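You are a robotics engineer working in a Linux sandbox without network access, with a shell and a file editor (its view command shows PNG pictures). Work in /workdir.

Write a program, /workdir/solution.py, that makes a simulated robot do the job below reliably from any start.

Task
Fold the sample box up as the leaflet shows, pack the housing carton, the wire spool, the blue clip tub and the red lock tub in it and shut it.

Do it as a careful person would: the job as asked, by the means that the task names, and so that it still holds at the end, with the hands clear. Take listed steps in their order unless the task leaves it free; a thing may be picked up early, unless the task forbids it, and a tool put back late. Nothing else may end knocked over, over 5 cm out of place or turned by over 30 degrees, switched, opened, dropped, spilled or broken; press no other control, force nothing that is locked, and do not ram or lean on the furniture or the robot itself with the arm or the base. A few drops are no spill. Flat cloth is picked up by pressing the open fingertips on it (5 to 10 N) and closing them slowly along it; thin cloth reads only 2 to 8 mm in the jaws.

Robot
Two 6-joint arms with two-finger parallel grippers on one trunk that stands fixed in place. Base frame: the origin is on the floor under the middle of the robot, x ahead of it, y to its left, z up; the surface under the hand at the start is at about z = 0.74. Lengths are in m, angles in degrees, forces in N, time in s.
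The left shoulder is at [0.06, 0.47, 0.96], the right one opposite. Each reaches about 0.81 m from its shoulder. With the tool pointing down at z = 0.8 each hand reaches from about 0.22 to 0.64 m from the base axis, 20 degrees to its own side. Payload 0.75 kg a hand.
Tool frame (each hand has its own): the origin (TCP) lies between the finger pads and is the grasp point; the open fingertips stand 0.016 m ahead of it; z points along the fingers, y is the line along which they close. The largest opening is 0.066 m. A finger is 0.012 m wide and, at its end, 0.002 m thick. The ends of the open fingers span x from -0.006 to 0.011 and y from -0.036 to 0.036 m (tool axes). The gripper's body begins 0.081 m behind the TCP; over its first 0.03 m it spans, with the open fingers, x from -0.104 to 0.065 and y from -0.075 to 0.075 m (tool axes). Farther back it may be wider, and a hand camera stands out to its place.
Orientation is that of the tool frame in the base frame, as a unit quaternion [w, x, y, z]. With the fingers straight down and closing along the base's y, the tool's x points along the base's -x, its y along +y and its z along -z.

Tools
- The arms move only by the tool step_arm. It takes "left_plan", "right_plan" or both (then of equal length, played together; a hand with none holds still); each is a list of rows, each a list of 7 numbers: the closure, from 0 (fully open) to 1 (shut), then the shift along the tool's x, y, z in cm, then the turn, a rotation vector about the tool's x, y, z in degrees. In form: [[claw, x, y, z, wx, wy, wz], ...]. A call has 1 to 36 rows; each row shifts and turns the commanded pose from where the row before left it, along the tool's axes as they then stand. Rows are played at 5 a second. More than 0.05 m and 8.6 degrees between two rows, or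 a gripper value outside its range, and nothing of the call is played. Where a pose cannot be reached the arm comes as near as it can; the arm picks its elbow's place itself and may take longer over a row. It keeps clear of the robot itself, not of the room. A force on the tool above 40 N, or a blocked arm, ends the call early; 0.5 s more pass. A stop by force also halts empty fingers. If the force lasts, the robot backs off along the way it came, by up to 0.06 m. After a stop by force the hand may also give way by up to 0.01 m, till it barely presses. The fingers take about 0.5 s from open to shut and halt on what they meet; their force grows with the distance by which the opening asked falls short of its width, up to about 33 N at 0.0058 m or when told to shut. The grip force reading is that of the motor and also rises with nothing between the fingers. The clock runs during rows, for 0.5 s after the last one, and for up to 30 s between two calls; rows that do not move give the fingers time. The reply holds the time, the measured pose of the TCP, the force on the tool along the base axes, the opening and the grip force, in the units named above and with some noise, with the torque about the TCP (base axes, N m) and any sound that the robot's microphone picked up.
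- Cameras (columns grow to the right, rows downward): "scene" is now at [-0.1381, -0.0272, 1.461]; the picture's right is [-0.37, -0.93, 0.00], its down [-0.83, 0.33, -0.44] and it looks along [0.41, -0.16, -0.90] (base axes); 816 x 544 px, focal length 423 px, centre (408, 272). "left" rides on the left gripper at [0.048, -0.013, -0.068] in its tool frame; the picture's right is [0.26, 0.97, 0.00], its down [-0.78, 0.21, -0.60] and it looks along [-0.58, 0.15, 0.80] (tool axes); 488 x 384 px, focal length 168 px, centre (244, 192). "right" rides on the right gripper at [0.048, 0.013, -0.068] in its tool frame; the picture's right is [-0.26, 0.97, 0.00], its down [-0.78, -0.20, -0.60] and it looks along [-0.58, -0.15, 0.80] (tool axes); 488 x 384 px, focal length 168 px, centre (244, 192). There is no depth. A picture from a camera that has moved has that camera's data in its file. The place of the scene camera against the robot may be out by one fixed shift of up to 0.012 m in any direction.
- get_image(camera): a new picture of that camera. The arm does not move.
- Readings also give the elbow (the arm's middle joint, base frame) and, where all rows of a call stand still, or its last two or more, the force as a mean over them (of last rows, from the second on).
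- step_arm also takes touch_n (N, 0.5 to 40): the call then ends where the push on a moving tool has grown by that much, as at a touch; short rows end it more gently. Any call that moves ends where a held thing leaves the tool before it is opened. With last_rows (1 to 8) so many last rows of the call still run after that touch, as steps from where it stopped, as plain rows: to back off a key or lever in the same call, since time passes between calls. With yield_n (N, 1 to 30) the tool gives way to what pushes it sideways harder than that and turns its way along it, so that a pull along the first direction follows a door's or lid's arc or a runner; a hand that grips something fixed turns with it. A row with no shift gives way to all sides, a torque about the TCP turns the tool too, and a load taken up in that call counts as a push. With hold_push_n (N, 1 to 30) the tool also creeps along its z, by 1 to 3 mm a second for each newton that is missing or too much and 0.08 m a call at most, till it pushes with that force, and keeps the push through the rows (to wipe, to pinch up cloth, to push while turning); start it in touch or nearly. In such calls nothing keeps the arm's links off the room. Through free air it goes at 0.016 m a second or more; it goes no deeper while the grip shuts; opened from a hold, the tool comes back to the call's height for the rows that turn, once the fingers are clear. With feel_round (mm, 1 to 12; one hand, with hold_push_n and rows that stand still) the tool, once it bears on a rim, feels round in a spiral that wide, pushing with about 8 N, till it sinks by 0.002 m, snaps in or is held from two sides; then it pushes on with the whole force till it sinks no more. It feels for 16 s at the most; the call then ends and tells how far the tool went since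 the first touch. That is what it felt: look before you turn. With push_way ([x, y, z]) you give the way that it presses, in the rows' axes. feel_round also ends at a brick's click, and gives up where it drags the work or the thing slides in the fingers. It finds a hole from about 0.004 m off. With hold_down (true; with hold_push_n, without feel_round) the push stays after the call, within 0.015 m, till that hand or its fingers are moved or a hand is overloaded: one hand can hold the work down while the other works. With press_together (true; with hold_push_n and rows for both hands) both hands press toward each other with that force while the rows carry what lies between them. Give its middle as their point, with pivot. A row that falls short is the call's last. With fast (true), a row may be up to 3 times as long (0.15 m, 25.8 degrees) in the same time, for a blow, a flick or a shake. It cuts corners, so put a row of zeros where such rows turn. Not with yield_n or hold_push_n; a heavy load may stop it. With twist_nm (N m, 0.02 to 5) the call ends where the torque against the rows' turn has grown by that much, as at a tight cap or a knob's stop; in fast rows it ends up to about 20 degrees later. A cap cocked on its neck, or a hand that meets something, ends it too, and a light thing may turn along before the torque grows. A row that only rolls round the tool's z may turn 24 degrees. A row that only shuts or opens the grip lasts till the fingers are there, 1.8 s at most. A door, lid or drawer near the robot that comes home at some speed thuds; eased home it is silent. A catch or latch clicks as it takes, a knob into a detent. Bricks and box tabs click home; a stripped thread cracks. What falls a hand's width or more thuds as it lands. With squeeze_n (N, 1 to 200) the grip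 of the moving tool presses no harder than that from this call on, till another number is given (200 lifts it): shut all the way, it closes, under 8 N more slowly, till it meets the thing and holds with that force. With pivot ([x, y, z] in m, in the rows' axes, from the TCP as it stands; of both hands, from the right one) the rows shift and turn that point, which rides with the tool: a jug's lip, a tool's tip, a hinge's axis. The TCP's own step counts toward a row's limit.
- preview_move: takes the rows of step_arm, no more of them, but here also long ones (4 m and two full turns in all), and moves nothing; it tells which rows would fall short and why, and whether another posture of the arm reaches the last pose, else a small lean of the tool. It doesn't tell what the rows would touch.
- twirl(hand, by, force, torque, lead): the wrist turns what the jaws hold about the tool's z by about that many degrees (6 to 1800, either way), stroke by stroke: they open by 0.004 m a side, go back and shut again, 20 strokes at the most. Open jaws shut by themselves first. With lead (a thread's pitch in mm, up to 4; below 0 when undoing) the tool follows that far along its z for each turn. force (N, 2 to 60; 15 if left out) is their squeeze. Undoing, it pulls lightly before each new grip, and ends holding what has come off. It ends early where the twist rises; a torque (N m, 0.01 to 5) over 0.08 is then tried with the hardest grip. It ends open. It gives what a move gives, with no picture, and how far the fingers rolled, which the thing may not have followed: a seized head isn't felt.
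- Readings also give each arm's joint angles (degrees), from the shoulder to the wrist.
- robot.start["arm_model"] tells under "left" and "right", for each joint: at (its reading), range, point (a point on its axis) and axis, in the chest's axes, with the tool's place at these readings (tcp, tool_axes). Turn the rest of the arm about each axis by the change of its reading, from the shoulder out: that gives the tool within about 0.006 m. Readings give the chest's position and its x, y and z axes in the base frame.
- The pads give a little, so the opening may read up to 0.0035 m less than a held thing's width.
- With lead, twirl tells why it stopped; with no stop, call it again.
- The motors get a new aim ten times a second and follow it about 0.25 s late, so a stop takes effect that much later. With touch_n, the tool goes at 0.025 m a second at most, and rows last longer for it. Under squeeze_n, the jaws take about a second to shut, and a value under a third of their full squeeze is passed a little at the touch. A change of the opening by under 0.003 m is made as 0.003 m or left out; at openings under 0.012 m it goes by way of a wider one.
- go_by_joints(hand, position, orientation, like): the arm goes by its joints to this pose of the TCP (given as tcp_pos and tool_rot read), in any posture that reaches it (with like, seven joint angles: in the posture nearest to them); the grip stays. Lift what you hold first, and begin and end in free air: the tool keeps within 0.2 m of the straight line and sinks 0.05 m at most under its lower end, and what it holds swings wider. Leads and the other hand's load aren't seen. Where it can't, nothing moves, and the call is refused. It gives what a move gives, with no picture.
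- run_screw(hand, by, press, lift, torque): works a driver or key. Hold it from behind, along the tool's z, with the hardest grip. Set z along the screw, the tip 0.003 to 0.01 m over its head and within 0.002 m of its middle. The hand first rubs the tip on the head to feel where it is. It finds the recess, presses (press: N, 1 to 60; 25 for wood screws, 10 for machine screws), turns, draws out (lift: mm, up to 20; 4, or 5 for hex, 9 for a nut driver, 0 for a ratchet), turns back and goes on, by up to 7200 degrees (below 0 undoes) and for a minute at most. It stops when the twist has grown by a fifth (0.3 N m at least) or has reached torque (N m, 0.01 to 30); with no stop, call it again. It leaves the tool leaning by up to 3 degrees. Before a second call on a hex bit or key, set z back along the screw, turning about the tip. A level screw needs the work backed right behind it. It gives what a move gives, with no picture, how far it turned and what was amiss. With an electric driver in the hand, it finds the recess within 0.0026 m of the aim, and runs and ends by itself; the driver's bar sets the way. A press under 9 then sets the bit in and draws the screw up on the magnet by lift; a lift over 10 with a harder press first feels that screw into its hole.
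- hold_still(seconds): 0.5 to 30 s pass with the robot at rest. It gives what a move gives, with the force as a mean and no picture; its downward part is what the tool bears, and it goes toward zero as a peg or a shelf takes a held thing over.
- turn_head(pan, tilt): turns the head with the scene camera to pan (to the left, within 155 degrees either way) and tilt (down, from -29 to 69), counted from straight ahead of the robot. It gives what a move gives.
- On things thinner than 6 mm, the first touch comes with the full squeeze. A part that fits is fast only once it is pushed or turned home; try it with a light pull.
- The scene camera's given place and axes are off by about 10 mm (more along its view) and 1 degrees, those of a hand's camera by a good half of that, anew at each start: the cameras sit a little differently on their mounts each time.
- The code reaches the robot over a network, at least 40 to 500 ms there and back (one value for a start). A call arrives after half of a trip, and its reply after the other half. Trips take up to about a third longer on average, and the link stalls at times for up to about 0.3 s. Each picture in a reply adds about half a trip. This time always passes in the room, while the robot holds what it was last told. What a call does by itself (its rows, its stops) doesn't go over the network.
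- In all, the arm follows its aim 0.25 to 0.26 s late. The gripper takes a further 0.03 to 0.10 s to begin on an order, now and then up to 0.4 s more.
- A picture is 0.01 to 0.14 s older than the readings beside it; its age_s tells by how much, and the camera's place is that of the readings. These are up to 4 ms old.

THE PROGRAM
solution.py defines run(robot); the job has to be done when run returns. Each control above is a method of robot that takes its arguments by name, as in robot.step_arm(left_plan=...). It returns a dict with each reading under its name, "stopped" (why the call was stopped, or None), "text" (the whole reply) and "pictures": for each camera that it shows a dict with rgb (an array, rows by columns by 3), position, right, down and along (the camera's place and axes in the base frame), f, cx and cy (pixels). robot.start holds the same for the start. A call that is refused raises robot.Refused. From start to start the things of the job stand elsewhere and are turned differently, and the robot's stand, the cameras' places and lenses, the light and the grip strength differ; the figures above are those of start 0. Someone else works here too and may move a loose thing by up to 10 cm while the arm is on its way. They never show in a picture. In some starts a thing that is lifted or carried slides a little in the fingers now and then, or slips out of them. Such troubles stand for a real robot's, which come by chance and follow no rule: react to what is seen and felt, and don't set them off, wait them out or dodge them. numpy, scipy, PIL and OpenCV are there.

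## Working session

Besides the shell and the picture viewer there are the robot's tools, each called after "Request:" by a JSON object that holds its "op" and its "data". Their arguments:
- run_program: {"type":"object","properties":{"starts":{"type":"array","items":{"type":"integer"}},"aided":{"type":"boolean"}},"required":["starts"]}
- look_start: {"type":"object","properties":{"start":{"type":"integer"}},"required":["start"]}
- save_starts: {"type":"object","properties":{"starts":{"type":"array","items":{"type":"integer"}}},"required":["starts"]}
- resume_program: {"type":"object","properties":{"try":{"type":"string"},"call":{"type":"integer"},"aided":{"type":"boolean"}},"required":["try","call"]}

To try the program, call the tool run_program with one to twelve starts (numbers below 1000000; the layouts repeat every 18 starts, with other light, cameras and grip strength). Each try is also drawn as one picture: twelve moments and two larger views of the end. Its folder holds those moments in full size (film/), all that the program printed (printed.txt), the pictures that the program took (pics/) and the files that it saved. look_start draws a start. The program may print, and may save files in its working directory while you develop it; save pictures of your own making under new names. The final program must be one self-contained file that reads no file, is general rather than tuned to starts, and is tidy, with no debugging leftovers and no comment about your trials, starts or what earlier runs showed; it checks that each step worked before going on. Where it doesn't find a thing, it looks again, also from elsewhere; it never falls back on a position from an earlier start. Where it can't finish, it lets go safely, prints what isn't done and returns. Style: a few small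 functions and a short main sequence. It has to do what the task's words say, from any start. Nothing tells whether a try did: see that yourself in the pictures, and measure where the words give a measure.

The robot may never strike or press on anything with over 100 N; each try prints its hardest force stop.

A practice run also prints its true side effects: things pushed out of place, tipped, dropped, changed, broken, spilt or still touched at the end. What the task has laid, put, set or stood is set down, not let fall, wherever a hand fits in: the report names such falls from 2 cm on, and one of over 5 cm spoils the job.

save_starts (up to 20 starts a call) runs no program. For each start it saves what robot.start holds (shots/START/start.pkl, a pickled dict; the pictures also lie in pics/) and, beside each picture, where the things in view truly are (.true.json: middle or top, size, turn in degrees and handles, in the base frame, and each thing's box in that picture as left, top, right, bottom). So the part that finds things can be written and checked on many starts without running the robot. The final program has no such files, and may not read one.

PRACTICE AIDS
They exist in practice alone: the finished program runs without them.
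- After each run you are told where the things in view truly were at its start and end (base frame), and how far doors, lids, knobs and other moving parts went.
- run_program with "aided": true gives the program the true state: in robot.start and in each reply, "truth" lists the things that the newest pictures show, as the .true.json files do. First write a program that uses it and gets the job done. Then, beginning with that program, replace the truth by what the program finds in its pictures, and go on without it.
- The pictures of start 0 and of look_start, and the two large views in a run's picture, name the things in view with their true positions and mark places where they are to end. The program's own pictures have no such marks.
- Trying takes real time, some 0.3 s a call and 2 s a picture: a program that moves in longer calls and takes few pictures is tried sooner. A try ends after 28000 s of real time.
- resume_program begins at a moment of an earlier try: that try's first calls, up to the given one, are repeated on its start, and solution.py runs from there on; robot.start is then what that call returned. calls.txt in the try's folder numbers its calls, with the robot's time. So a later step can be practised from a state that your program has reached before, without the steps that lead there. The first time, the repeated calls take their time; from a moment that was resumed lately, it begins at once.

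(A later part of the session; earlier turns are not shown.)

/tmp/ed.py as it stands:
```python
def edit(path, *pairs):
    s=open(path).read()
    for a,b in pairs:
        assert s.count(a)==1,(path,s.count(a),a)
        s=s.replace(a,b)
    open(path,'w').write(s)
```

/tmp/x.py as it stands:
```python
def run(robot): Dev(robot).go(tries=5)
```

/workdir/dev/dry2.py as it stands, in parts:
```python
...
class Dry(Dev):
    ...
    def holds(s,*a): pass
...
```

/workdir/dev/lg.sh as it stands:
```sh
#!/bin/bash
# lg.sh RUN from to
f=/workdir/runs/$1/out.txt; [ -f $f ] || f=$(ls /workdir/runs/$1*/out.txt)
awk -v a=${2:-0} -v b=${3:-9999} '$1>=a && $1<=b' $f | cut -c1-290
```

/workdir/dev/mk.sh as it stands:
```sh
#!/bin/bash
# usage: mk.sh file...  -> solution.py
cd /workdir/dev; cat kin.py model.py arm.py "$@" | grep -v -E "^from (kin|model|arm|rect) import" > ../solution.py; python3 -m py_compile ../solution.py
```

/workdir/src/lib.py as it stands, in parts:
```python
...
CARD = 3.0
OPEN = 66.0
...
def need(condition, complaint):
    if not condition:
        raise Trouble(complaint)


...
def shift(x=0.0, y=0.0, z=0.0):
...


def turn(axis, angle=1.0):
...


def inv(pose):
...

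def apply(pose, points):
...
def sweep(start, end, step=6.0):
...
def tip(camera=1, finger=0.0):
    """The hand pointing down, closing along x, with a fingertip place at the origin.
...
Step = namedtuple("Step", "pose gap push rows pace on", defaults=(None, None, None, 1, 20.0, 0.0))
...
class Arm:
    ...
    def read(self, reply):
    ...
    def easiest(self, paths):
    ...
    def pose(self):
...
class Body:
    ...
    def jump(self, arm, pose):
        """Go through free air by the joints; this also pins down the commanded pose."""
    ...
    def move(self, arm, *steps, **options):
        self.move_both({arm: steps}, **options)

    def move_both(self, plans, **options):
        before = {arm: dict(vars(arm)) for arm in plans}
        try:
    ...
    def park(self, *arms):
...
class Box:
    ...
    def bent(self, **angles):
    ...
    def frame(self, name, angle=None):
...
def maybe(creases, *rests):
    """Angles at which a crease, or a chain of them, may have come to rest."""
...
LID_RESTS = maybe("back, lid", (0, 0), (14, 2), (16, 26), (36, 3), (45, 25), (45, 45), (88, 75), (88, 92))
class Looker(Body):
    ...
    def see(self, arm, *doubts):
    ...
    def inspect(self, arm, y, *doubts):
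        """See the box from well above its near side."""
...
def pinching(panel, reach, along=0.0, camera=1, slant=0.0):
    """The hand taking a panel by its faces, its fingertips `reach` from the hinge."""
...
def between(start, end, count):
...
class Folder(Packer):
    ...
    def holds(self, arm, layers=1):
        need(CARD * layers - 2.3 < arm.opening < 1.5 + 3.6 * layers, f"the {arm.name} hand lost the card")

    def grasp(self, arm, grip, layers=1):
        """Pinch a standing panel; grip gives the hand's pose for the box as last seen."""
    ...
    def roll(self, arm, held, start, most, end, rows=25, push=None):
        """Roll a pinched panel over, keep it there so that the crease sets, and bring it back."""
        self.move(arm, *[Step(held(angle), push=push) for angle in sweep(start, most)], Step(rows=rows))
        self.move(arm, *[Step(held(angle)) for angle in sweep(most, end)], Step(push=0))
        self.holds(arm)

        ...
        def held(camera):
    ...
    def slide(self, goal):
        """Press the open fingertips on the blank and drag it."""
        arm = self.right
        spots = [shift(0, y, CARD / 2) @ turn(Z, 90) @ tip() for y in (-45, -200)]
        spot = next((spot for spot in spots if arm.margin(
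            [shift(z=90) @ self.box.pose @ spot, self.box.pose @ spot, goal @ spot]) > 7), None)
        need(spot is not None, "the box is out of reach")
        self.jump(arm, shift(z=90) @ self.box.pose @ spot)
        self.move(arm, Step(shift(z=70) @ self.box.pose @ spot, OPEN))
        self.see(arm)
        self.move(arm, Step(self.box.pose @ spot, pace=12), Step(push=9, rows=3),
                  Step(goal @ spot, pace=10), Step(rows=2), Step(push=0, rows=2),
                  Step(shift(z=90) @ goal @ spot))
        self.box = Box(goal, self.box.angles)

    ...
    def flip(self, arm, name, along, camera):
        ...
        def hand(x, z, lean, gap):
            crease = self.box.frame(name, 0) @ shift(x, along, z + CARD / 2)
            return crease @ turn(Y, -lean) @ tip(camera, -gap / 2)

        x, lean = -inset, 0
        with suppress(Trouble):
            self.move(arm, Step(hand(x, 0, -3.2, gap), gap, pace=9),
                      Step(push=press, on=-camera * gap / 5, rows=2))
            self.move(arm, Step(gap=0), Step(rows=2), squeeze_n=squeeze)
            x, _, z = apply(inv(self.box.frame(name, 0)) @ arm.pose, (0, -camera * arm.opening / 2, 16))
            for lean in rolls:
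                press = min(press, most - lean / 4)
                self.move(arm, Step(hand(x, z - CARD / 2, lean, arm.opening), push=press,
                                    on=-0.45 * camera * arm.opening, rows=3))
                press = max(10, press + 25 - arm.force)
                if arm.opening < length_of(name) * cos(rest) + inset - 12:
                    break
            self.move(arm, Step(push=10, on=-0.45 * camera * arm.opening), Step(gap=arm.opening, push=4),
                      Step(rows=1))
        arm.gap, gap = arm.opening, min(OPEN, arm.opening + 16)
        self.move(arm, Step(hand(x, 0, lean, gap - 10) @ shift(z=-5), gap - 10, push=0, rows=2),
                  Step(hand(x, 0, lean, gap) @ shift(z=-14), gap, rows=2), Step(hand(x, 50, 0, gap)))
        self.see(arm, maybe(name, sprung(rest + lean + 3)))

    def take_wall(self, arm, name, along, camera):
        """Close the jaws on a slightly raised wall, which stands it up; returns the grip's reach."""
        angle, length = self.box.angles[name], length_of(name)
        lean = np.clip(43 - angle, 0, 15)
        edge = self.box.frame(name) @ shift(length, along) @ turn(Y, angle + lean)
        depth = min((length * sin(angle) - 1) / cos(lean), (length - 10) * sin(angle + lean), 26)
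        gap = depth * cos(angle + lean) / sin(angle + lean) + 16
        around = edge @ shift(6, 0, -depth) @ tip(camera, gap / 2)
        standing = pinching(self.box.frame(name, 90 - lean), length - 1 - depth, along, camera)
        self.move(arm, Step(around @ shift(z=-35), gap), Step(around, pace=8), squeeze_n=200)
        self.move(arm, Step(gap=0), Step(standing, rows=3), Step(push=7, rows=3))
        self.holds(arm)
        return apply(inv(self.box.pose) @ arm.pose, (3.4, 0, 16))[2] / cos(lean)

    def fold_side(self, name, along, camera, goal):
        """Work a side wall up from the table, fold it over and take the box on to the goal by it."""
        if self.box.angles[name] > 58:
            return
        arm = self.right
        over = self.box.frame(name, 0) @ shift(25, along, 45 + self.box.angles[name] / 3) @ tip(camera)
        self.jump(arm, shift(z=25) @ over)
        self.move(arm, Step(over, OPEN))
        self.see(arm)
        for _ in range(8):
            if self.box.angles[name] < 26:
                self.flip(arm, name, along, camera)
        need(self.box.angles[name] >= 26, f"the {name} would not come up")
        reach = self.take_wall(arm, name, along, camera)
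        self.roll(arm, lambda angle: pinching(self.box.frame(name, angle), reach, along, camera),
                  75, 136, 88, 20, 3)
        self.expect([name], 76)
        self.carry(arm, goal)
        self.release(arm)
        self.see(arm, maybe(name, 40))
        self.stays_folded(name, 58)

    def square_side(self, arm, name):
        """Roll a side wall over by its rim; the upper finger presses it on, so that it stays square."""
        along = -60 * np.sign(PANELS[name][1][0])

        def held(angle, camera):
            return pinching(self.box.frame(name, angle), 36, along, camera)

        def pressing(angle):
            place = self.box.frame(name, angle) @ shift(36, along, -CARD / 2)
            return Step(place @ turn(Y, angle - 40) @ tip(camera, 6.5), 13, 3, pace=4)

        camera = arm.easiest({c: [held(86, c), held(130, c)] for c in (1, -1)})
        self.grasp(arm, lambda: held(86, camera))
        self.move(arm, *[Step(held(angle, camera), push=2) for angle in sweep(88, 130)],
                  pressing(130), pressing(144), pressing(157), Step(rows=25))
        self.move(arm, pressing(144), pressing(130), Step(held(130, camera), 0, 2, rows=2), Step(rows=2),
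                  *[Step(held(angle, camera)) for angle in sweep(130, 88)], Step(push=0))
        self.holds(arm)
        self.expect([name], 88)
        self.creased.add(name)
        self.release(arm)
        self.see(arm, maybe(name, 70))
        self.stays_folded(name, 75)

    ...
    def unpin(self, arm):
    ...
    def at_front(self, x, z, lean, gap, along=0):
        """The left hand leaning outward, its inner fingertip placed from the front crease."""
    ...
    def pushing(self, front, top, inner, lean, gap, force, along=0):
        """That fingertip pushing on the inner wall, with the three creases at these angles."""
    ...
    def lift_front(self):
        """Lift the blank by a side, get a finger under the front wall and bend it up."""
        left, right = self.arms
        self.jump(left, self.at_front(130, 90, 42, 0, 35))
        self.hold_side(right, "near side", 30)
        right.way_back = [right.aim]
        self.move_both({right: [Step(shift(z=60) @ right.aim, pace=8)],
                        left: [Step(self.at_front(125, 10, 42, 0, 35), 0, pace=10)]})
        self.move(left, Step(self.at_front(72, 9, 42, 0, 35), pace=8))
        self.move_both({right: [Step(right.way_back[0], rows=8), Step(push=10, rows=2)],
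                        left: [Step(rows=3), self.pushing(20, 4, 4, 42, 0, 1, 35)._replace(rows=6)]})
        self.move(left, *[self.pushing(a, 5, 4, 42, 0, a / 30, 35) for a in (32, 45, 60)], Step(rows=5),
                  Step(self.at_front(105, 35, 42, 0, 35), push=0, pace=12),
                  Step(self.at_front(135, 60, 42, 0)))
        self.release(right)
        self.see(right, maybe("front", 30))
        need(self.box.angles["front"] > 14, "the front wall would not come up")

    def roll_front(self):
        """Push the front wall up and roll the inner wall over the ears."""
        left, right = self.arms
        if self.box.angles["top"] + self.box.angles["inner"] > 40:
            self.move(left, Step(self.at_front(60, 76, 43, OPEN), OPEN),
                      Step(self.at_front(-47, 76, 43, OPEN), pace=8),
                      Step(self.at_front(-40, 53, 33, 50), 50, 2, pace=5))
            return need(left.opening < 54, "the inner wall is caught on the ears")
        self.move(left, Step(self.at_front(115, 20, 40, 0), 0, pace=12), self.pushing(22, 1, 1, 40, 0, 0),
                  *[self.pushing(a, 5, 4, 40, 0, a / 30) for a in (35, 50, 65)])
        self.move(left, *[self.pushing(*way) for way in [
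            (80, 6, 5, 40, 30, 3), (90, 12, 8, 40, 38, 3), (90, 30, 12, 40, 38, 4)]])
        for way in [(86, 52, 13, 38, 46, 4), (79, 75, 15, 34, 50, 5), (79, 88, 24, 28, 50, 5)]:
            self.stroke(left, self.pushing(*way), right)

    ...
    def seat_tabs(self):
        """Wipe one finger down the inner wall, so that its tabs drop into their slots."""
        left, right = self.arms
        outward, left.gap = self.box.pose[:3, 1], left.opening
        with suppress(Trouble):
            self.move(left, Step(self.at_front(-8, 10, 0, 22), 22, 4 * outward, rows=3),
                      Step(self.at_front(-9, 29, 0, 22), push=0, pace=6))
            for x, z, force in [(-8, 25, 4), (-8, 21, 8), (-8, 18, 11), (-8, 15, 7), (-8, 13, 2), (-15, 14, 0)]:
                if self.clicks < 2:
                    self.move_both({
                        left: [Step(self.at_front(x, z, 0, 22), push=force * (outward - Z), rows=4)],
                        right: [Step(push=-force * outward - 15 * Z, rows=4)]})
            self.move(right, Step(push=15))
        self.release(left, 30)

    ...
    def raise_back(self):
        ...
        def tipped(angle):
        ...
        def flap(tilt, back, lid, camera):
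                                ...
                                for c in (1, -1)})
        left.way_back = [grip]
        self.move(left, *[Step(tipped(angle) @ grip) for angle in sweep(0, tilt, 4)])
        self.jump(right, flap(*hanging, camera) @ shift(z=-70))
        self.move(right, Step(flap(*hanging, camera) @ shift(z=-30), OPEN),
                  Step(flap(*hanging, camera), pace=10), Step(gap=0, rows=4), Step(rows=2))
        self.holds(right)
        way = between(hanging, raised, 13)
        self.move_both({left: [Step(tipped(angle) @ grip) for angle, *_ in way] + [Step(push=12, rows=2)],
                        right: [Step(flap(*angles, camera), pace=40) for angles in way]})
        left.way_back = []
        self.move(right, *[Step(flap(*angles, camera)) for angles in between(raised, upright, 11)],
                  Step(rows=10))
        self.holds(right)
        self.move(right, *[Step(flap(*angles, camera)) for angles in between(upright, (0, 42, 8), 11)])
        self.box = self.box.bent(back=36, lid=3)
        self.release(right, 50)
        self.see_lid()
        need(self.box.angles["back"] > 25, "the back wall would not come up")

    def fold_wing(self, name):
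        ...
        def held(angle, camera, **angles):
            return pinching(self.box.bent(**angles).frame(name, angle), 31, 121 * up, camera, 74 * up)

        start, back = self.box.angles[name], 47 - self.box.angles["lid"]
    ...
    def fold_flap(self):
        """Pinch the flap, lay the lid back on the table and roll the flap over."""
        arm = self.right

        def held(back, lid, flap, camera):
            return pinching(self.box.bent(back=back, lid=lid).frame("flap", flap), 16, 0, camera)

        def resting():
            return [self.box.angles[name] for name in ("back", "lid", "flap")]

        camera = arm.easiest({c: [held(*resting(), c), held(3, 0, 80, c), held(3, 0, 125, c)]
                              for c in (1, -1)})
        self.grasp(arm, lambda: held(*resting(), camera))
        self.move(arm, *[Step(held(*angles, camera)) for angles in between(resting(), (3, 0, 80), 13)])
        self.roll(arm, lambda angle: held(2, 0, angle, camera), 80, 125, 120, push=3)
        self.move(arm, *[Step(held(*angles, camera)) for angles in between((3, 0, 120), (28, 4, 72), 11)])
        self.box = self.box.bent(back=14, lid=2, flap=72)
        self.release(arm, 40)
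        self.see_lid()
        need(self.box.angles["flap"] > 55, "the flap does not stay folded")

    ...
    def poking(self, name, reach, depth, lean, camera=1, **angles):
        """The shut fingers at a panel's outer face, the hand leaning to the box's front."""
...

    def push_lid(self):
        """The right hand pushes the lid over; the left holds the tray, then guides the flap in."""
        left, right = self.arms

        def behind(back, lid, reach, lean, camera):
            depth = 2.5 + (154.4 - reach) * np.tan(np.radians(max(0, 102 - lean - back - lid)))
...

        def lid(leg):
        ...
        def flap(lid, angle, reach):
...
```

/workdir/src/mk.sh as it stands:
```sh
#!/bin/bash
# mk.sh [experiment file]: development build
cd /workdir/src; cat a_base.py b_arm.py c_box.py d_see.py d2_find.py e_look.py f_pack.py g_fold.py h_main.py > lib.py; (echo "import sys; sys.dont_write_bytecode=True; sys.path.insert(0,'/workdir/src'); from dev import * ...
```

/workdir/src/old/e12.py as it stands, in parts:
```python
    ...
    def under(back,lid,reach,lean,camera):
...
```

```bash
cd /workdir/src; python3 - <<'P'
import sys; sys.path.insert(0,'/tmp')
from ed import edit
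edit('g_fold.py',
("""        need(CARD * layers - 2.3 < arm.opening < 1.5 + 3.6 * layers, f"the {arm.name} hand lost the card")
""","""        need(CARD * layers - 2.3 < arm.opening < 1.5 + 3.6 * layers,
             f"the {arm.name} hand lost the card")
"""),
("""        self.move(arm, *[Step(held(angle), push=push) for angle in sweep(start, most)], Step(rows=rows))
""","""        self.move(arm, *[Step(held(angle), push=push) for angle in sweep(start, most)],
                  Step(rows=rows))
"""),
("""            x, _, z = apply(inv(self.box.frame(name, 0)) @ arm.pose, (0, -camera * arm.opening / 2, 16))
""","""            finger = apply(arm.pose, (0, -camera * arm.opening / 2, 16))
            x, _, z = apply(inv(self.box.frame(name, 0)), finger)
"""),
("""            self.move(arm, Step(push=10, on=-0.45 * camera * arm.opening), Step(gap=arm.opening, push=4),
                      Step(rows=1))
""","""            self.move(arm, Step(push=10, on=-0.45 * camera * arm.opening),
                      Step(gap=arm.opening, push=4), Step(rows=1))
"""),
("""                  Step(hand(x, 0, lean, gap) @ shift(z=-14), gap, rows=2), Step(hand(x, 50, 0, gap)))
""","""                  Step(hand(x, 0, lean, gap) @ shift(z=-14), gap, rows=2),
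                  Step(hand(x, 50, 0, gap)))
"""),
('''"""Close the jaws on a slightly raised wall, which stands it up; returns the grip's reach."""''','''"""Stand a slightly raised wall up by closing the jaws on it; returns the grip's reach."""'''),
('''"""Work a side wall up from the table, fold it over and take the box on to the goal by it."""''','''"""Work a side wall up from the table, fold it over and take the box to the goal by it."""'''),
("""        arm = self.right
        over = self.box.frame(name, 0) @ shift(25, along, 45 + self.box.angles[name] / 3) @ tip(camera)
""","""        arm, height = self.right, 45 + self.box.angles[name] / 3
        over = self.box.frame(name, 0) @ shift(25, along, height) @ tip(camera)
"""),
('''"""Roll a side wall over by its rim; the upper finger presses it on, so that it stays square."""''','''"""Roll a side wall over by its rim and press it on, so that it springs back to square."""'''),
("""        self.move(arm, pressing(144), pressing(130), Step(held(130, camera), 0, 2, rows=2), Step(rows=2),
                  *[Step(held(angle, camera)) for angle in sweep(130, 88)], Step(push=0))
""","""        self.move(arm, pressing(144), pressing(130), Step(held(130, camera), 0, 2, rows=2),
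                  Step(rows=2), *[Step(held(angle, camera)) for angle in sweep(130, 88)],
                  Step(push=0))
"""),
("""        self.move_both({right: [Step(right.way_back[0], rows=8), Step(push=10, rows=2)],
                        left: [Step(rows=3), self.pushing(20, 4, 4, 42, 0, 1, 35)._replace(rows=6)]})
        self.move(left, *[self.pushing(a, 5, 4, 42, 0, a / 30, 35) for a in (32, 45, 60)], Step(rows=5),
                  Step(self.at_front(105, 35, 42, 0, 35), push=0, pace=12),
""","""        under = self.pushing(20, 4, 4, 42, 0, 1, 35)
        self.move_both({right: [Step(right.way_back[0], rows=8), Step(push=10, rows=2)],
                        left: [Step(rows=3), under._replace(rows=6)]})
        self.move(left, *[self.pushing(a, 5, 4, 42, 0, a / 30, 35) for a in (32, 45, 60)],
                  Step(rows=5), Step(self.at_front(105, 35, 42, 0, 35), push=0, pace=12),
"""),
("""        self.move(left, Step(self.at_front(115, 20, 40, 0), 0, pace=12), self.pushing(22, 1, 1, 40, 0, 0),
""","""        self.move(left, Step(self.at_front(115, 20, 40, 0), 0, pace=12),
                  self.pushing(22, 1, 1, 40, 0, 0),
"""),
("""            for x, z, force in [(-8, 25, 4), (-8, 21, 8), (-8, 18, 11), (-8, 15, 7), (-8, 13, 2), (-15, 14, 0)]:
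                if self.clicks < 2:
                    self.move_both({
                        left: [Step(self.at_front(x, z, 0, 22), push=force * (outward - Z), rows=4)],
                        right: [Step(push=-force * outward - 15 * Z, rows=4)]})
""","""            for x, z, force in [(-8, 25, 4), (-8, 21, 8), (-8, 18, 11), (-8, 15, 7), (-8, 13, 2),
                                (-15, 14, 0)]:
                if self.clicks < 2:
                    wipe = Step(self.at_front(x, z, 0, 22), push=force * (outward - Z), rows=4)
                    brace = Step(push=-force * outward - 15 * Z, rows=4)
                    self.move_both({left: [wipe], right: [brace]})
"""),
("""        self.move_both({left: [Step(tipped(angle) @ grip) for angle, *_ in way] + [Step(push=12, rows=2)],
                        right: [Step(flap(*angles, camera), pace=40) for angles in way]})
""","""        self.move_both({
            left: [Step(tipped(angle) @ grip) for angle, *_ in way] + [Step(push=12, rows=2)],
            right: [Step(flap(*angles, camera), pace=40) for angles in way]})
"""),
("""        self.move(right, *[Step(flap(*angles, camera)) for angles in between(raised, upright, 11)],
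                  Step(rows=10))
        self.holds(right)
        self.move(right, *[Step(flap(*angles, camera)) for angles in between(upright, (0, 42, 8), 11)])
""","""        self.move(right, *[Step(flap(*way, camera)) for way in between(raised, upright, 11)],
                  Step(rows=10))
        self.holds(right)
        self.move(right, *[Step(flap(*way, camera)) for way in between(upright, (0, 42, 8), 11)])
"""),
("""            return pinching(self.box.bent(**angles).frame(name, angle), 31, 121 * up, camera, 74 * up)
""","""            wing = self.box.bent(**angles).frame(name, angle)
            return pinching(wing, 31, 121 * up, camera, 74 * up)
"""),
("""        self.move(arm, *[Step(held(*angles, camera)) for angles in between(resting(), (3, 0, 80), 13)])
""","""        self.move(arm, *[Step(held(*way, camera)) for way in between(resting(), (3, 0, 80), 13)])
"""),
("""        self.move(arm, *[Step(held(*angles, camera)) for angles in between((3, 0, 120), (28, 4, 72), 11)])
""","""        self.move(arm, *[Step(held(*way, camera)) for way in between((3, 0, 120), (28, 4, 72), 11)])
"""))
s=open('g_fold.py').read()
s=s[:s.index("    def push_lid(self):")]+'''    def behind_lid(self, back, lid, reach, lean, camera):
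        """The right hand at the lid's outer face, its fingers' flanks clear of the lid's end."""
        depth = 2.5 + (154.4 - reach) * np.tan(np.radians(max(0, 102 - lean - back - lid)))
        return self.poking("lid", reach, depth, -lean, camera, back=back, lid=lid)

    def guiding(self, lid, flap, reach):
        """The left fingertips at the flap's outer face."""
        return Step(self.poking("flap", reach, 2.5, 45, back=90, lid=lid, flap=flap), 0, 0, pace=8)

    def raise_lid(self):
        """The left hand holds the tray while the right pushes the lid up; returns its way on."""
        left, right = self.arms
        rest, outward = self.box.angles["lid"], self.box.pose[:3, 1]
        way = [(self.box.angles["back"] - 5, rest, 140, 45), (50, rest, 135, 42), (88, 0, 125, 35),
               (90, 20, 100, 30), (90, 44, 55, 22), (90, 68, 55, 20), (90, 79, 55, 20),
               (90, 84, 55, 20), (90, 88, 55, 20)]
        camera = right.easiest({c: [self.behind_lid(*place, c) for place in way] for c in (1, -1)})
        legs = [[Step(self.behind_lid(*place, camera), 0) for place in between(start, end, 7)]
                for start, end in zip(way, way[1:])]
        anchor, start = self.poking("top", 4, 1.5, 42), self.behind_lid(*way[0], camera)
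        aside = shift(*-45 * outward) @ start
        self.jump(left, shift(z=50) @ anchor)
        self.move(left, Step(gap=0), Step(anchor, pace=10),
                  Step(push=-3 * outward - 14 * Z, rows=3))
        self.jump(right, shift(z=90) @ aside)
        self.move(right, Step(aside, 0, pace=12), Step(start, pace=10), *sum(legs[:4], []))
        return legs[4:]

    def push_lid(self):
        """The right hand pushes the lid down while the left guides the flap in."""
        left, right = self.arms
        over, down, inside_wall, home = self.raise_lid()
        inside_wall, home = inside_wall[-1].pose, home[-1].pose
        self.move(left, Step(push=0, rows=2), self.guiding(68, 55, 60))
        self.move(right, *over)
        self.move(left, self.guiding(66, 50, 26), *[self.guiding(65, a, 26) for a in sweep(60, 112)])
        self.move_both({
            right: down,
            left: [self.guiding(*place) for place in between((65, 112, 26), (75, 109, 27), 7)]})
        self.move_both({right: [Step(inside_wall, push=4, rows=4), Step(rows=2)],
                        left: [Step(rows=3), self.guiding(84, 95, 8)._replace(rows=3)]})
        need(right.pose[2, 3] < right.aim[2, 3] + 4.5, "the flap did not go in")
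        self.move(left, self.guiding(79, 30, 50))
        self.move(right, Step(home, rows=4), Step(rows=15), Step(push=0),
                  Step(shift(z=15) @ home, pace=3))
        self.unpin(right)
        self.park(right)

    def is_shut(self, slack):
        return self.box.angles["back"] + self.box.angles["lid"] > 180 - slack

    def shut(self):
        """Shut the lid, press it flush with the front wall and see from behind that it stays so."""
        left, right = self.arms
        self.inspect(left, 20)
        if not self.is_shut(15):
            self.push_lid()
        seam = self.box.pose @ shift(0, 70, 48.5) @ turn(Z, 90) @ tip()
        self.jump(left, shift(z=70) @ seam)
        self.move(left, Step(shift(z=45) @ seam, 14), Step(seam, pace=5), Step(push=8, rows=3),
                  Step(rows=25), Step(push=0), Step(shift(z=15) @ seam, pace=3),
                  Step(shift(z=70) @ seam, 60))
        self.park()
        self.box = self.box.bent(back=88, lid=92, flap=88)
        behind = shift(50, -130, 150) @ turn(Z, -15) @ turn(X, 55) @ tip(-1)
        self.jump(right, self.box.pose @ behind)
        self.move(right, Step(gap=OPEN, rows=3))
        self.see(right, LID_RESTS, maybe("flap", 20))
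        need(self.is_shut(6) and self.box.angles["flap"] > 60, "the lid does not stay shut")
'''
s=s.replace("inside_wall","tucked")
open('g_fold.py','w').write(s)
P
bash mk.sh /tmp/x.py; awk 'length>100{print NR": "length": "$0}' lib.py; cd ../dev;  python3 dry2.py 2 7 16 2>&1 | cut -c1-200; cat /tmp/ref.txt
```

```text
1676: 101:         self.move(left, self.guiding(66, 50, 26), *[self.guiding(65, a, 26) for a in sweep(60, 112)])
done 11 0
2 763 s 12522.5161 lviews5 lbct0 lhc12 lws30 rrlt30 lhc22 lws22 lbct0 rrlt0 | cpu 15
done 11 0
7 757 s 12475.3859 lrlt0 lws0 rhc0 rhc0 lws12 lbct12 lrlt0 | cpu 14
done 11 0
16 755 s 12434.6866 lhc12 lws22 lhc12 lws22 rbct37 rbct0 lrlt30 lrlt0 | pick@32:tester=-3 move_part@1124:tester=-3 cpu 16
done 11 0
2 763 s 12522.5161 lviews5 lbct0 lhc12 lws30 rrlt30 lhc22 lws22 lbct0 rrlt0 | cpu 16
done 11 0
7 757 s 12475.3859 lrlt0 lws0 rhc0 rhc0 lws12 lbct12 lrlt0 | cpu 15
done 11 0
16 755 s 12434.6866 lhc12 lws22 lhc12 lws22 rbct37 rbct0 lrlt30 lrlt0 | pick@32:tester=-3 move_part@1094:tester=-3 cpu 17
```

```bash
cd /workdir/src; python3 - <<'P'
import sys; sys.path.insert(0,'/tmp')
from ed import edit
edit('g_fold.py',("""self.guiding(66, 50, 26), *[self.guiding(65, a, 26) for a in sweep(60, 112)])""","""self.guiding(66, 50, 26),
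                  *[self.guiding(65, angle, 26) for angle in sweep(60, 112)])"""))
P
bash mk.sh /tmp/x.py
```

```text
(no output)
```

Request:
{"op": "run_program", "data": {"starts": [16,0,27,8], "aided": true}}

```text
start 16: the program ran to its end; ended at 896 s after 421 calls; force stops 2, the hardest at 40 N; side effects: none; picture: runs/077_start16/film.png
truly, at the start (base frame, m): sample box middle [0.439, -0.238, 0.741], turned -179.0 degrees; housing carton middle [0.324, 0.112, 0.751], turned 1.0 degrees; sample box inside top [0.439, -0.24, 0.743], turned -179.0 degrees; wire spool middle [0.447, 0.015, 0.751], turned 144.0 degrees; blue clip tub middle [0.585, -0.027, 0.751], turned 80.0 degrees; red lock tub middle [0.618, 0.085, 0.751], turned 84.0 degrees; sample box right side middle [0.329, -0.24, 0.741], turned to 0.0 degrees (shut 90.0, open 0.0); sample box right front ear middle [0.327, -0.133, 0.741], turned to -0.0 degrees (shut 90.0, open 0.0); sample box front wall middle [0.437, -0.133, 0.741], turned to -0.0 degrees (shut 90.0, open 0.0); sample box wall top middle [0.437, -0.106, 0.741], turned to -0.0 degrees (shut 90.0, open 0.0); sample box inner wall middle [0.436, -0.08, 0.741], turned to 0.0 degrees (shut 90.0, open 0.0); sample box right back ear middle [0.331, -0.345, 0.741], turned to 0.0 degrees (shut 90.0, open 0.0); sample box back wall middle [0.441, -0.343, 0.741], turned to -0.0 degrees (shut 90.0, open 0.0); sample box left side middle [0.549, -0.236, 0.741], turned to 0.0 degrees (shut 90.0, open 0.0); black test lead middle [0.398, 0.229, 0.743]; sample box left front ear middle [0.547, -0.129, 0.741], turned to -0.0 degrees (shut 90.0, open 0.0)
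truly, at the end (base frame, m): sample box middle [0.346, -0.018, 0.741], turned 179.0 degrees; housing carton middle [0.374, -0.053, 0.754], turned -92.0 degrees; sample box inside top [0.346, -0.019, 0.743], turned 179.0 degrees; wire spool middle [0.312, -0.054, 0.754], turned 100.0 degrees; blue clip tub middle [0.377, 0.012, 0.754], turned 128.0 degrees; red lock tub middle [0.314, 0.012, 0.754], turned 26.0 degrees; red test lead middle [0.398, 0.327, 0.743]; black test lead middle [0.398, 0.229, 0.743]; green lead plug middle [0.517, 0.402, 0.746], turned -90.0 degrees; red lead plug middle [0.517, 0.35, 0.746], turned -90.0 degrees
truly, parts that move: sample box right side turns from 90 (shut) to 0 (open) degrees: 0 at the start, 0 to 146.3 on the way, 89.2 at the end; sample box right front ear turns from 90 (shut) to 0 (open) degrees: -0 at the start, -22.6 to 145.6 on the way, 89.6 at the end; sample box front wall turns from 90 (shut) to 0 (open) degrees: -0 at the start, -2.3 to 91.1 on the way, 89.4 at the end; sample box wall top turns from 90 (shut) to 0 (open) degrees: -0 at the start, -0.3 to 97.4 on the way, 89.2 at the end; sample box inner wall turns from 90 (shut) to 0 (open) degrees: 0 at the start, 0 to 108.5 on the way, 90 at the end; sample box right back ear turns from 90 (shut) to 0 (open) degrees: 0 at the start, -22.9 to 158.9 on the way, 90.1 at the end; sample box back wall turns from 90 (shut) to 0 (open) degrees: -0 at the start, -1.9 to 90.5 on the way, 87.5 at the end; sample box left side turns from 90 (shut) to 0 (open) degrees: 0 at the start, 0 to 142.9 on the way, 89.2 at the end
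242 fold and lock the front wall : stopped in row 1 (right hand): the force on the tool passed its limit at 40 N (the readings are from after the stop); the commanded pose is now the measured one
done 11 896

start 0: the program ran to its end; ended at 888 s after 405 calls; force stops 0; side effects: none; picture: runs/077_start0/film.png
truly, at the start (base frame, m): sample box middle [0.339, -0.216, 0.741], turned -167.0 degrees; housing carton middle [0.286, 0.046, 0.751], turned -101.0 degrees; sample box inside top [0.34, -0.218, 0.743], turned -167.0 degrees; wire spool middle [0.492, 0.062, 0.751], turned -16.0 degrees; blue clip tub middle [0.525, -0.127, 0.751], turned 113.0 degrees; red lock tub middle [0.368, 0.114, 0.751], turned 20.0 degrees; sample box inner wall middle [0.304, -0.062, 0.741], turned to 0.0 degrees (shut 90.0, open 0.0); sample box wall top middle [0.31, -0.088, 0.741], turned to -0.0 degrees (shut 90.0, open 0.0); sample box left front ear middle [0.423, -0.087, 0.741], turned to -0.0 degrees (shut 90.0, open 0.0); sample box front wall middle [0.316, -0.114, 0.741], turned to -0.0 degrees (shut 90.0, open 0.0); black test lead middle [0.348, 0.229, 0.743]; black lead plug middle [0.467, 0.206, 0.746], turned -90.0 degrees; sample box right side middle [0.232, -0.241, 0.741], turned to 0.0 degrees (shut 90.0, open 0.0); sample box right front ear middle [0.208, -0.136, 0.741], turned to -0.0 degrees (shut 90.0, open 0.0); sample box left side middle [0.447, -0.192, 0.741], turned to 0.0 degrees (shut 90.0, open 0.0); sample box back wall middle [0.363, -0.319, 0.741], turned to -0.0 degrees (shut 90.0, open 0.0)
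truly, at the end (base frame, m): sample box middle [0.344, -0.023, 0.741], turned 177.0 degrees; housing carton middle [0.374, -0.058, 0.754], turned -93.0 degrees; sample box inside top [0.344, -0.025, 0.743], turned 177.0 degrees; wire spool middle [0.311, -0.055, 0.754], turned -84.0 degrees; blue clip tub middle [0.38, 0.006, 0.754], turned 168.0 degrees; red lock tub middle [0.315, 0.007, 0.754], turned -23.0 degrees; red test lead middle [0.348, 0.327, 0.743]; black test lead middle [0.348, 0.229, 0.743]; green lead plug middle [0.467, 0.402, 0.746], turned -90.0 degrees; red lead plug middle [0.467, 0.35, 0.746], turned -90.0 degrees; red lead plug middle [0.467, 0.304, 0.746], turned -90.0 degrees; black lead plug middle [0.467, 0.252, 0.746], turned -90.0 degrees; sample box right back ear middle [0.279, -0.098, 0.765], turned to 89.4 degrees (shut 90.0, open 0.0)
truly, parts that move: sample box inner wall turns from 90 (shut) to 0 (open) degrees: 0 at the start, 0 to 107.9 on the way, 90.6 at the end; sample box wall top turns from 90 (shut) to 0 (open) degrees: -0 at the start, -0.3 to 97.1 on the way, 88.5 at the end; sample box left front ear turns from 90 (shut) to 0 (open) degrees: -0 at the start, -12.5 to 142.6 on the way, 89.6 at the end; sample box front wall turns from 90 (shut) to 0 (open) degrees: -0 at the start, -2.8 to 91.1 on the way, 89.4 at the end; sample box right side turns from 90 (shut) to 0 (open) degrees: 0 at the start, 0 to 146.9 on the way, 89.2 at the end; sample box right front ear turns from 90 (shut) to 0 (open) degrees: -0 at the start, -24.4 to 145.2 on the way, 89.6 at the end; sample box left side turns from 90 (shut) to 0 (open) degrees: 0 at the start, 0 to 142.2 on the way, 89.2 at the end; sample box back wall turns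 from 90 (shut) to 0 (open) degrees: -0 at the start, -4.1 to 90.5 on the way, 87.3 at the end
64 fold up the far side : the hand missed the blue clip tub
done 11 888

start 27: the program ran to its end; ended at 990 s after 453 calls; force stops 0; side effects: none; picture: runs/077_start27/film.png
truly, at the start (base frame, m): sample box middle [0.444, -0.294, 0.741], turned 145.0 degrees; housing carton middle [0.302, 0.057, 0.751], turned 2.0 degrees; sample box inside top [0.443, -0.295, 0.743], turned 145.0 degrees; wire spool middle [0.538, -0.026, 0.751], turned -67.0 degrees; blue clip tub middle [0.299, 0.18, 0.751], turned -149.0 degrees; red lock tub middle [0.502, 0.11, 0.751], turned -172.0 degrees; black lead plug middle [0.417, 0.256, 0.746], turned -90.0 degrees; sample box right side middle [0.353, -0.231, 0.741], turned to 0.0 degrees (shut 90.0, open 0.0); black test lead middle [0.298, 0.279, 0.743]; sample box right back ear middle [0.294, -0.317, 0.741], turned to 0.0 degrees (shut 90.0, open 0.0); sample box right front ear middle [0.415, -0.143, 0.741], turned to -0.0 degrees (shut 90.0, open 0.0); black lead plug middle [0.417, 0.302, 0.746], turned -90.0 degrees; sample box back wall middle [0.384, -0.38, 0.741], turned to -0.0 degrees (shut 90.0, open 0.0); sample box front wall middle [0.504, -0.207, 0.741], turned to -0.0 degrees (shut 90.0, open 0.0); sample box wall top middle [0.519, -0.185, 0.741], turned to -0.0 degrees (shut 90.0, open 0.0); red lead plug middle [0.417, 0.354, 0.746], turned -90.0 degrees
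truly, at the end (base frame, m): sample box middle [0.34, -0.024, 0.741], turned -179.0 degrees; housing carton middle [0.37, -0.065, 0.754], turned -89.0 degrees; sample box inside top [0.34, -0.026, 0.743], turned -179.0 degrees; wire spool middle [0.305, -0.063, 0.754], turned -90.0 degrees; blue clip tub middle [0.369, 0.002, 0.754], turned 179.0 degrees; red lock tub middle [0.306, 0.002, 0.754], turned 138.0 degrees; red test lead middle [0.298, 0.377, 0.743]; black test lead middle [0.298, 0.279, 0.743]; red lead plug middle [0.417, 0.4, 0.746], turned -90.0 degrees; green lead plug middle [0.417, 0.452, 0.746], turned -90.0 degrees; red lead plug middle [0.417, 0.354, 0.746], turned -90.0 degrees; black lead plug middle [0.417, 0.302, 0.746], turned -90.0 degrees; black lead plug middle [0.417, 0.256, 0.746], turned -90.0 degrees; orange t-shirt middle [0.361, -0.699, 0.77], its own corners (two of the hem, then the upper outer ends) [[0.307, -0.717, 0.741], [0.319, -0.654, 0.741], [0.349, -0.602, 0.741], [0.407, -0.72, 0.745]], the middle of its top edge [0.35, -0.646, 0.771], 21% lying open; sample box right back ear middle [0.28, -0.104, 0.765], turned to 89.4 degrees (shut 90.0, open 0.0); sample box back wall middle [0.341, -0.107, 0.765], turned to 87.3 degrees (shut 90.0, open 0.0)
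truly, parts that move: sample box right side turns from 90 (shut) to 0 (open) degrees: 0 at the start, 0 to 146 on the way, 89.3 at the end; sample box right back ear turns from 90 (shut) to 0 (open) degrees: 0 at the start, -22.3 to 158.1 on the way, 89.4 at the end; sample box right front ear turns from 90 (shut) to 0 (open) degrees: -0 at the start, -21.9 to 146.3 on the way, 89.8 at the end; sample box back wall turns from 90 (shut) to 0 (open) degrees: -0 at the start, -1.6 to 90.5 on the way, 87.3 at the end; sample box front wall turns from 90 (shut) to 0 (open) degrees: -0 at the start, -3 to 90.9 on the way, 89.4 at the end; sample box wall top turns from 90 (shut) to 0 (open) degrees: -0 at the start, -0.3 to 97.4 on the way, 90.1 at the end; sample box inner wall turns from 90 (shut) to 0 (open) degrees: 0 at the start, 0 to 111.3 on the way, 89 at the end; sample box right lid wing turns from 90 (shut) to 0 (open) degrees: 0 at the start, 0 to 147.1 on the way, 87.6 at the end
286 fold and lock the front wall : the tabs missed their slots
done 11 990

start 8: the program ran to its end; ended at 871 s after 378 calls; force stops 1, the hardest at 40 N; side effects: none; picture: runs/077_start8/film.png
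truly, at the start (base frame, m): sample box middle [0.437, -0.083, 0.741], turned 156.0 degrees; housing carton middle [0.415, 0.233, 0.751], turned 115.0 degrees; sample box inside top [0.436, -0.084, 0.743], turned 156.0 degrees; wire spool middle [0.502, 0.177, 0.751], turned 65.0 degrees; blue clip tub middle [0.628, 0.251, 0.751], turned 84.0 degrees; red lock tub middle [0.579, 0.124, 0.751], turned -164.0 degrees; sample box right back ear middle [0.294, -0.134, 0.741], turned to 0.0 degrees (shut 90.0, open 0.0); sample box right side middle [0.336, -0.038, 0.741], turned to 0.0 degrees (shut 90.0, open 0.0); sample box back wall middle [0.394, -0.179, 0.741], turned to -0.0 degrees (shut 90.0, open 0.0); sample box right lid wing middle [0.261, -0.233, 0.741], turned to 0.0 degrees (shut 90.0, open 0.0); sample box right front ear middle [0.38, 0.06, 0.741], turned to -0.0 degrees (shut 90.0, open 0.0); sample box lid middle [0.354, -0.271, 0.741], turned to 0.0 degrees (shut 90.0, open 0.0); sample box front wall middle [0.479, 0.013, 0.741], turned to -0.0 degrees (shut 90.0, open 0.0); sample box left back ear middle [0.495, -0.223, 0.741], turned to 0.0 degrees (shut 90.0, open 0.0); sample box left side middle [0.538, -0.127, 0.741], turned to 0.0 degrees (shut 90.0, open 0.0); sample box wall top middle [0.49, 0.038, 0.741], turned to -0.0 degrees (shut 90.0, open 0.0)
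truly, at the end (base frame, m): sample box inside top [0.348, -0.034, 0.743], turned 176.0 degrees; sample box wall top middle [0.354, 0.046, 0.789], turned to 89.0 degrees (shut 90.0, open 0.0); sample box lid middle [0.347, -0.039, 0.789], turned to 92.7 degrees (shut 90.0, open 0.0); sample box lid flap middle [0.353, 0.038, 0.769], turned to 86.9 degrees (shut 90.0, open 0.0); sample box inner wall middle [0.353, 0.043, 0.765], turned to 90.2 degrees (shut 90.0, open 0.0); sample box front wall middle [0.354, 0.05, 0.765], turned to 89.4 degrees (shut 90.0, open 0.0); sample box left side middle [0.435, -0.038, 0.765], turned to 89.2 degrees (shut 90.0, open 0.0); sample box right lid wing middle [0.265, -0.03, 0.77], turned to 88.0 degrees (shut 90.0, open 0.0); sample box right side middle [0.261, -0.026, 0.765], turned to 89.2 degrees (shut 90.0, open 0.0); sample box back wall middle [0.342, -0.114, 0.765], turned to 87.3 degrees (shut 90.0, open 0.0); leaflet middle [0.73, -0.059, 0.873], turned -91.0 degrees; black test lead middle [0.398, 0.379, 0.743]; black lead plug middle [0.517, 0.356, 0.746], turned -90.0 degrees; orange t-shirt middle [0.461, -0.599, 0.77], its own corners (two of the hem, then the upper outer ends) [[0.407, -0.617, 0.741], [0.419, -0.554, 0.741], [0.449, -0.502, 0.741], [0.507, -0.62, 0.745]], the middle of its top edge [0.45, -0.546, 0.771], 21% lying open; black lead plug middle [0.517, 0.402, 0.746], turned -90.0 degrees
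truly, parts that move: sample box right back ear turns from 90 (shut) to 0 (open) degrees: 0 at the start, -24 to 156.7 on the way, 89.4 at the end; sample box right side turns from 90 (shut) to 0 (open) degrees: 0 at the start, 0 to 146.7 on the way, 89.2 at the end; sample box back wall turns from 90 (shut) to 0 (open) degrees: -0 at the start, -2.7 to 90.5 on the way, 87.3 at the end; sample box right lid wing turns from 90 (shut) to 0 (open) degrees: 0 at the start, 0 to 148.6 on the way, 88 at the end; sample box right front ear turns from 90 (shut) to 0 (open) degrees: -0 at the start, -23.6 to 145.8 on the way, 89.6 at the end; sample box lid turns from 90 (shut) to 0 (open) degrees: 0 at the start, -8.2 to 92.7 on the way, 92.7 at the end; sample box front wall turns from 90 (shut) to 0 (open) degrees: -0 at the start, -2.2 to 90.8 on the way, 89.4 at the end; sample box left back ear turns from 90 (shut) to 0 (open) degrees: 0 at the start, -13 to 154.4 on the way, 89.4 at the end
352 shut the lid : the lid does not stay shut
358 shut the lid : the box is not where it should be
362 shut the lid : the box is not where it should be
370 shut the lid : the left hand cannot reach its place
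378 shut the lid : the left hand cannot reach its place
failed 10 enough
```

```bash
cd /workdir; bash dev/lg.sh 077_start8 325 380 | cut -c1-220; cat dev/t_l.py | cut -c1-250; python3 dev/t_l.py 077_start8:352,358,362,368
```

```text
325 move_par l -35,32,6 e -2,0,-2 g41/33 F5 rlt@=317,0,5 tilt1
326 move_par l -35,31,89 e -2,-1,0 g66/0 F7 rlt@=317,0,3
327 part rlt s0.93 -2.9,0.3 
327 ===== 10 shut the lid 751
329 fit scene s0.87 -0.6,2.3,0.1 -0.3,-0.0,-0.2 ns=95/89 flap=68/72
331 fit l s0.80 -1.2,1.4,0.4 -0.0,-0.1,0.3 ns=94/89 flap=68/72
333 raise_li l -4,81,49 e -2,2,-0 g0/23 F19 
336 raise_li r 1,-42,93 e 2,1,4 g0/26 F14 back=90 lid=40 rlt@=316,0,3
337 push_lid l -3,113,74 e -1,-1,-1 g0/23 F13 rlt@=317,0,3
338 push_lid r -0,-30,74 e 1,-1,3 g0/26 F13 lid=62
339 push_lid l -0,65,85 e 1,3,-1 g0/23 F14 flap=105
340 push_lid r -1,-26,63 e 1,0,2 g0/26 F13 lid=74
340 push_lid l -1,70,59 e 0,2,-1 g0/23 F4 
341 push_lid r -1,-26,55 e 0,-1,-1 g0/26 F10 back=88 lid=85 flap=92 hc@=375,-68,3 ws@=312,-64,3
341 push_lid l -2,76,54 e -1,1,-1 g0/23 F6 
342 push_lid l -2,118,62 e -0,-0,-0 g0/23 F14 
343 push_lid r -3,-25,66 e -2,-0,-1 g0/25 F8 lid=90 flap=89 hc@=375,-67,3 ws@=312,-63,3 rlt@=316,0,3
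344 unpin r -2,-26,168 e -1,-0,1 g0/26 F8 
348 shut l -3,73,117 e -1,1,-1 g60/0 F8 lid=93 flap=87
351 shut r 52,-126,161 e 3,2,10 g66/0 F6 
352 fit r s0.61 -7.0,-0.0,-0.9 -0.2,-0.1,0.4 ns=96/89 back=0/87 lid=0/93
352 TROUBLE the lid does not stay shut shut<attempt
352 LET GO
353 release r 35,-176,187 e -2,-1,2 g60/0 F10 
354 let_go r 36,-177,276 e -0,-1,1 g60/0 F7 
356 fit scene s0.11 -18.2,21.1,1.6 0.1,-0.2,-30.6 ns=96/89 back=0/87 lid=0/93
358 fit r s0.04 -9.4,9.1,-0.1 -0.0,-0.0,-33.1 ns=96/89 lid=78/93
358 TROUBLE the box is not where it should be see<inspect<recover<attempt
358 LET GO
360 fit scene s0.13 -10.4,-5.7,-0.1 -0.0,-0.0,-64.2 ns=96/89 back=0/87 lid=0/93
362 fit r s0.15 -1.7,-30.4,0.2 0.1,-0.0,-68.3 ns=96/89 lid=76/93
362 TROUBLE the box is not where it should be see<inspect<recover<attempt
362 LET GO
364 fit scene s0.74 -2.0,3.1,-0.1 -0.0,0.0,-89.0 ns=96/89 back=-0/87 lid=0/93
366 fit r s0.66 8.1,-4.5,-0.5 -0.0,0.1,-89.8 ns=98/89 front=94/89 flap=41/87
368 fit scene s0.71 -0.2,1.3,2.0 -0.0,-0.4,-90.6 ns=98/89 front=94/89 flap=41/87
370 fit l s0.73 -4.4,-4.4,-1.4 0.1,0.3,-89.8 ns=102/89 front=95/89 flap=42/87
370 TROUBLE the left hand cannot reach its place inverse<jump<jump<shut
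370 LET GO
372 fit scene s0.56 1.6,2.0,0.5 -0.1,-0.2,-90.4 ns=102/89 front=95/89 flap=42/87
374 fit r s0.79 7.0,-0.6,-0.3 0.0,0.1,-89.8 ns=103/89 front=99/89 back=92/87 flap=42/87
376 fit scene s0.53 -5.3,4.6,-0.8 -0.2,0.0,-91.1 ns=103/89 front=99/89 back=92/87 flap=42/87
378 fit l s0.65 -3.9,-2.6,-0.2 0.0,0.0,-89.7 ns=104/89 front=99/89 back=91/87 flap=42/87
378 TROUBLE the left hand cannot reach its place inverse<jump<jump<shut
from ov import *
ims=[]
for a in sys.argv[1:]:
    run,n=a.split(':')
    for k,pic,D,j in load(run,[int(x) for x in n.split(',')]):
        B=Box(levelled(D['box'].pose),D['truth'].angles)
        im=draw(pic,j,B,2); cv2.putText(im,f'{run}:{k}',(4,16),0,.55,(0,255,255),2); ims.append(im[:520,150:900])
ims+=[0*ims[0]]*(len(ims)%2 if len(ims)>1 else 0)
cv2.imwrite('/workdir/v/a.png',np.vstack([np.hstack(ims[i:i+2]) for i in range(0,len(ims),2)]))
```

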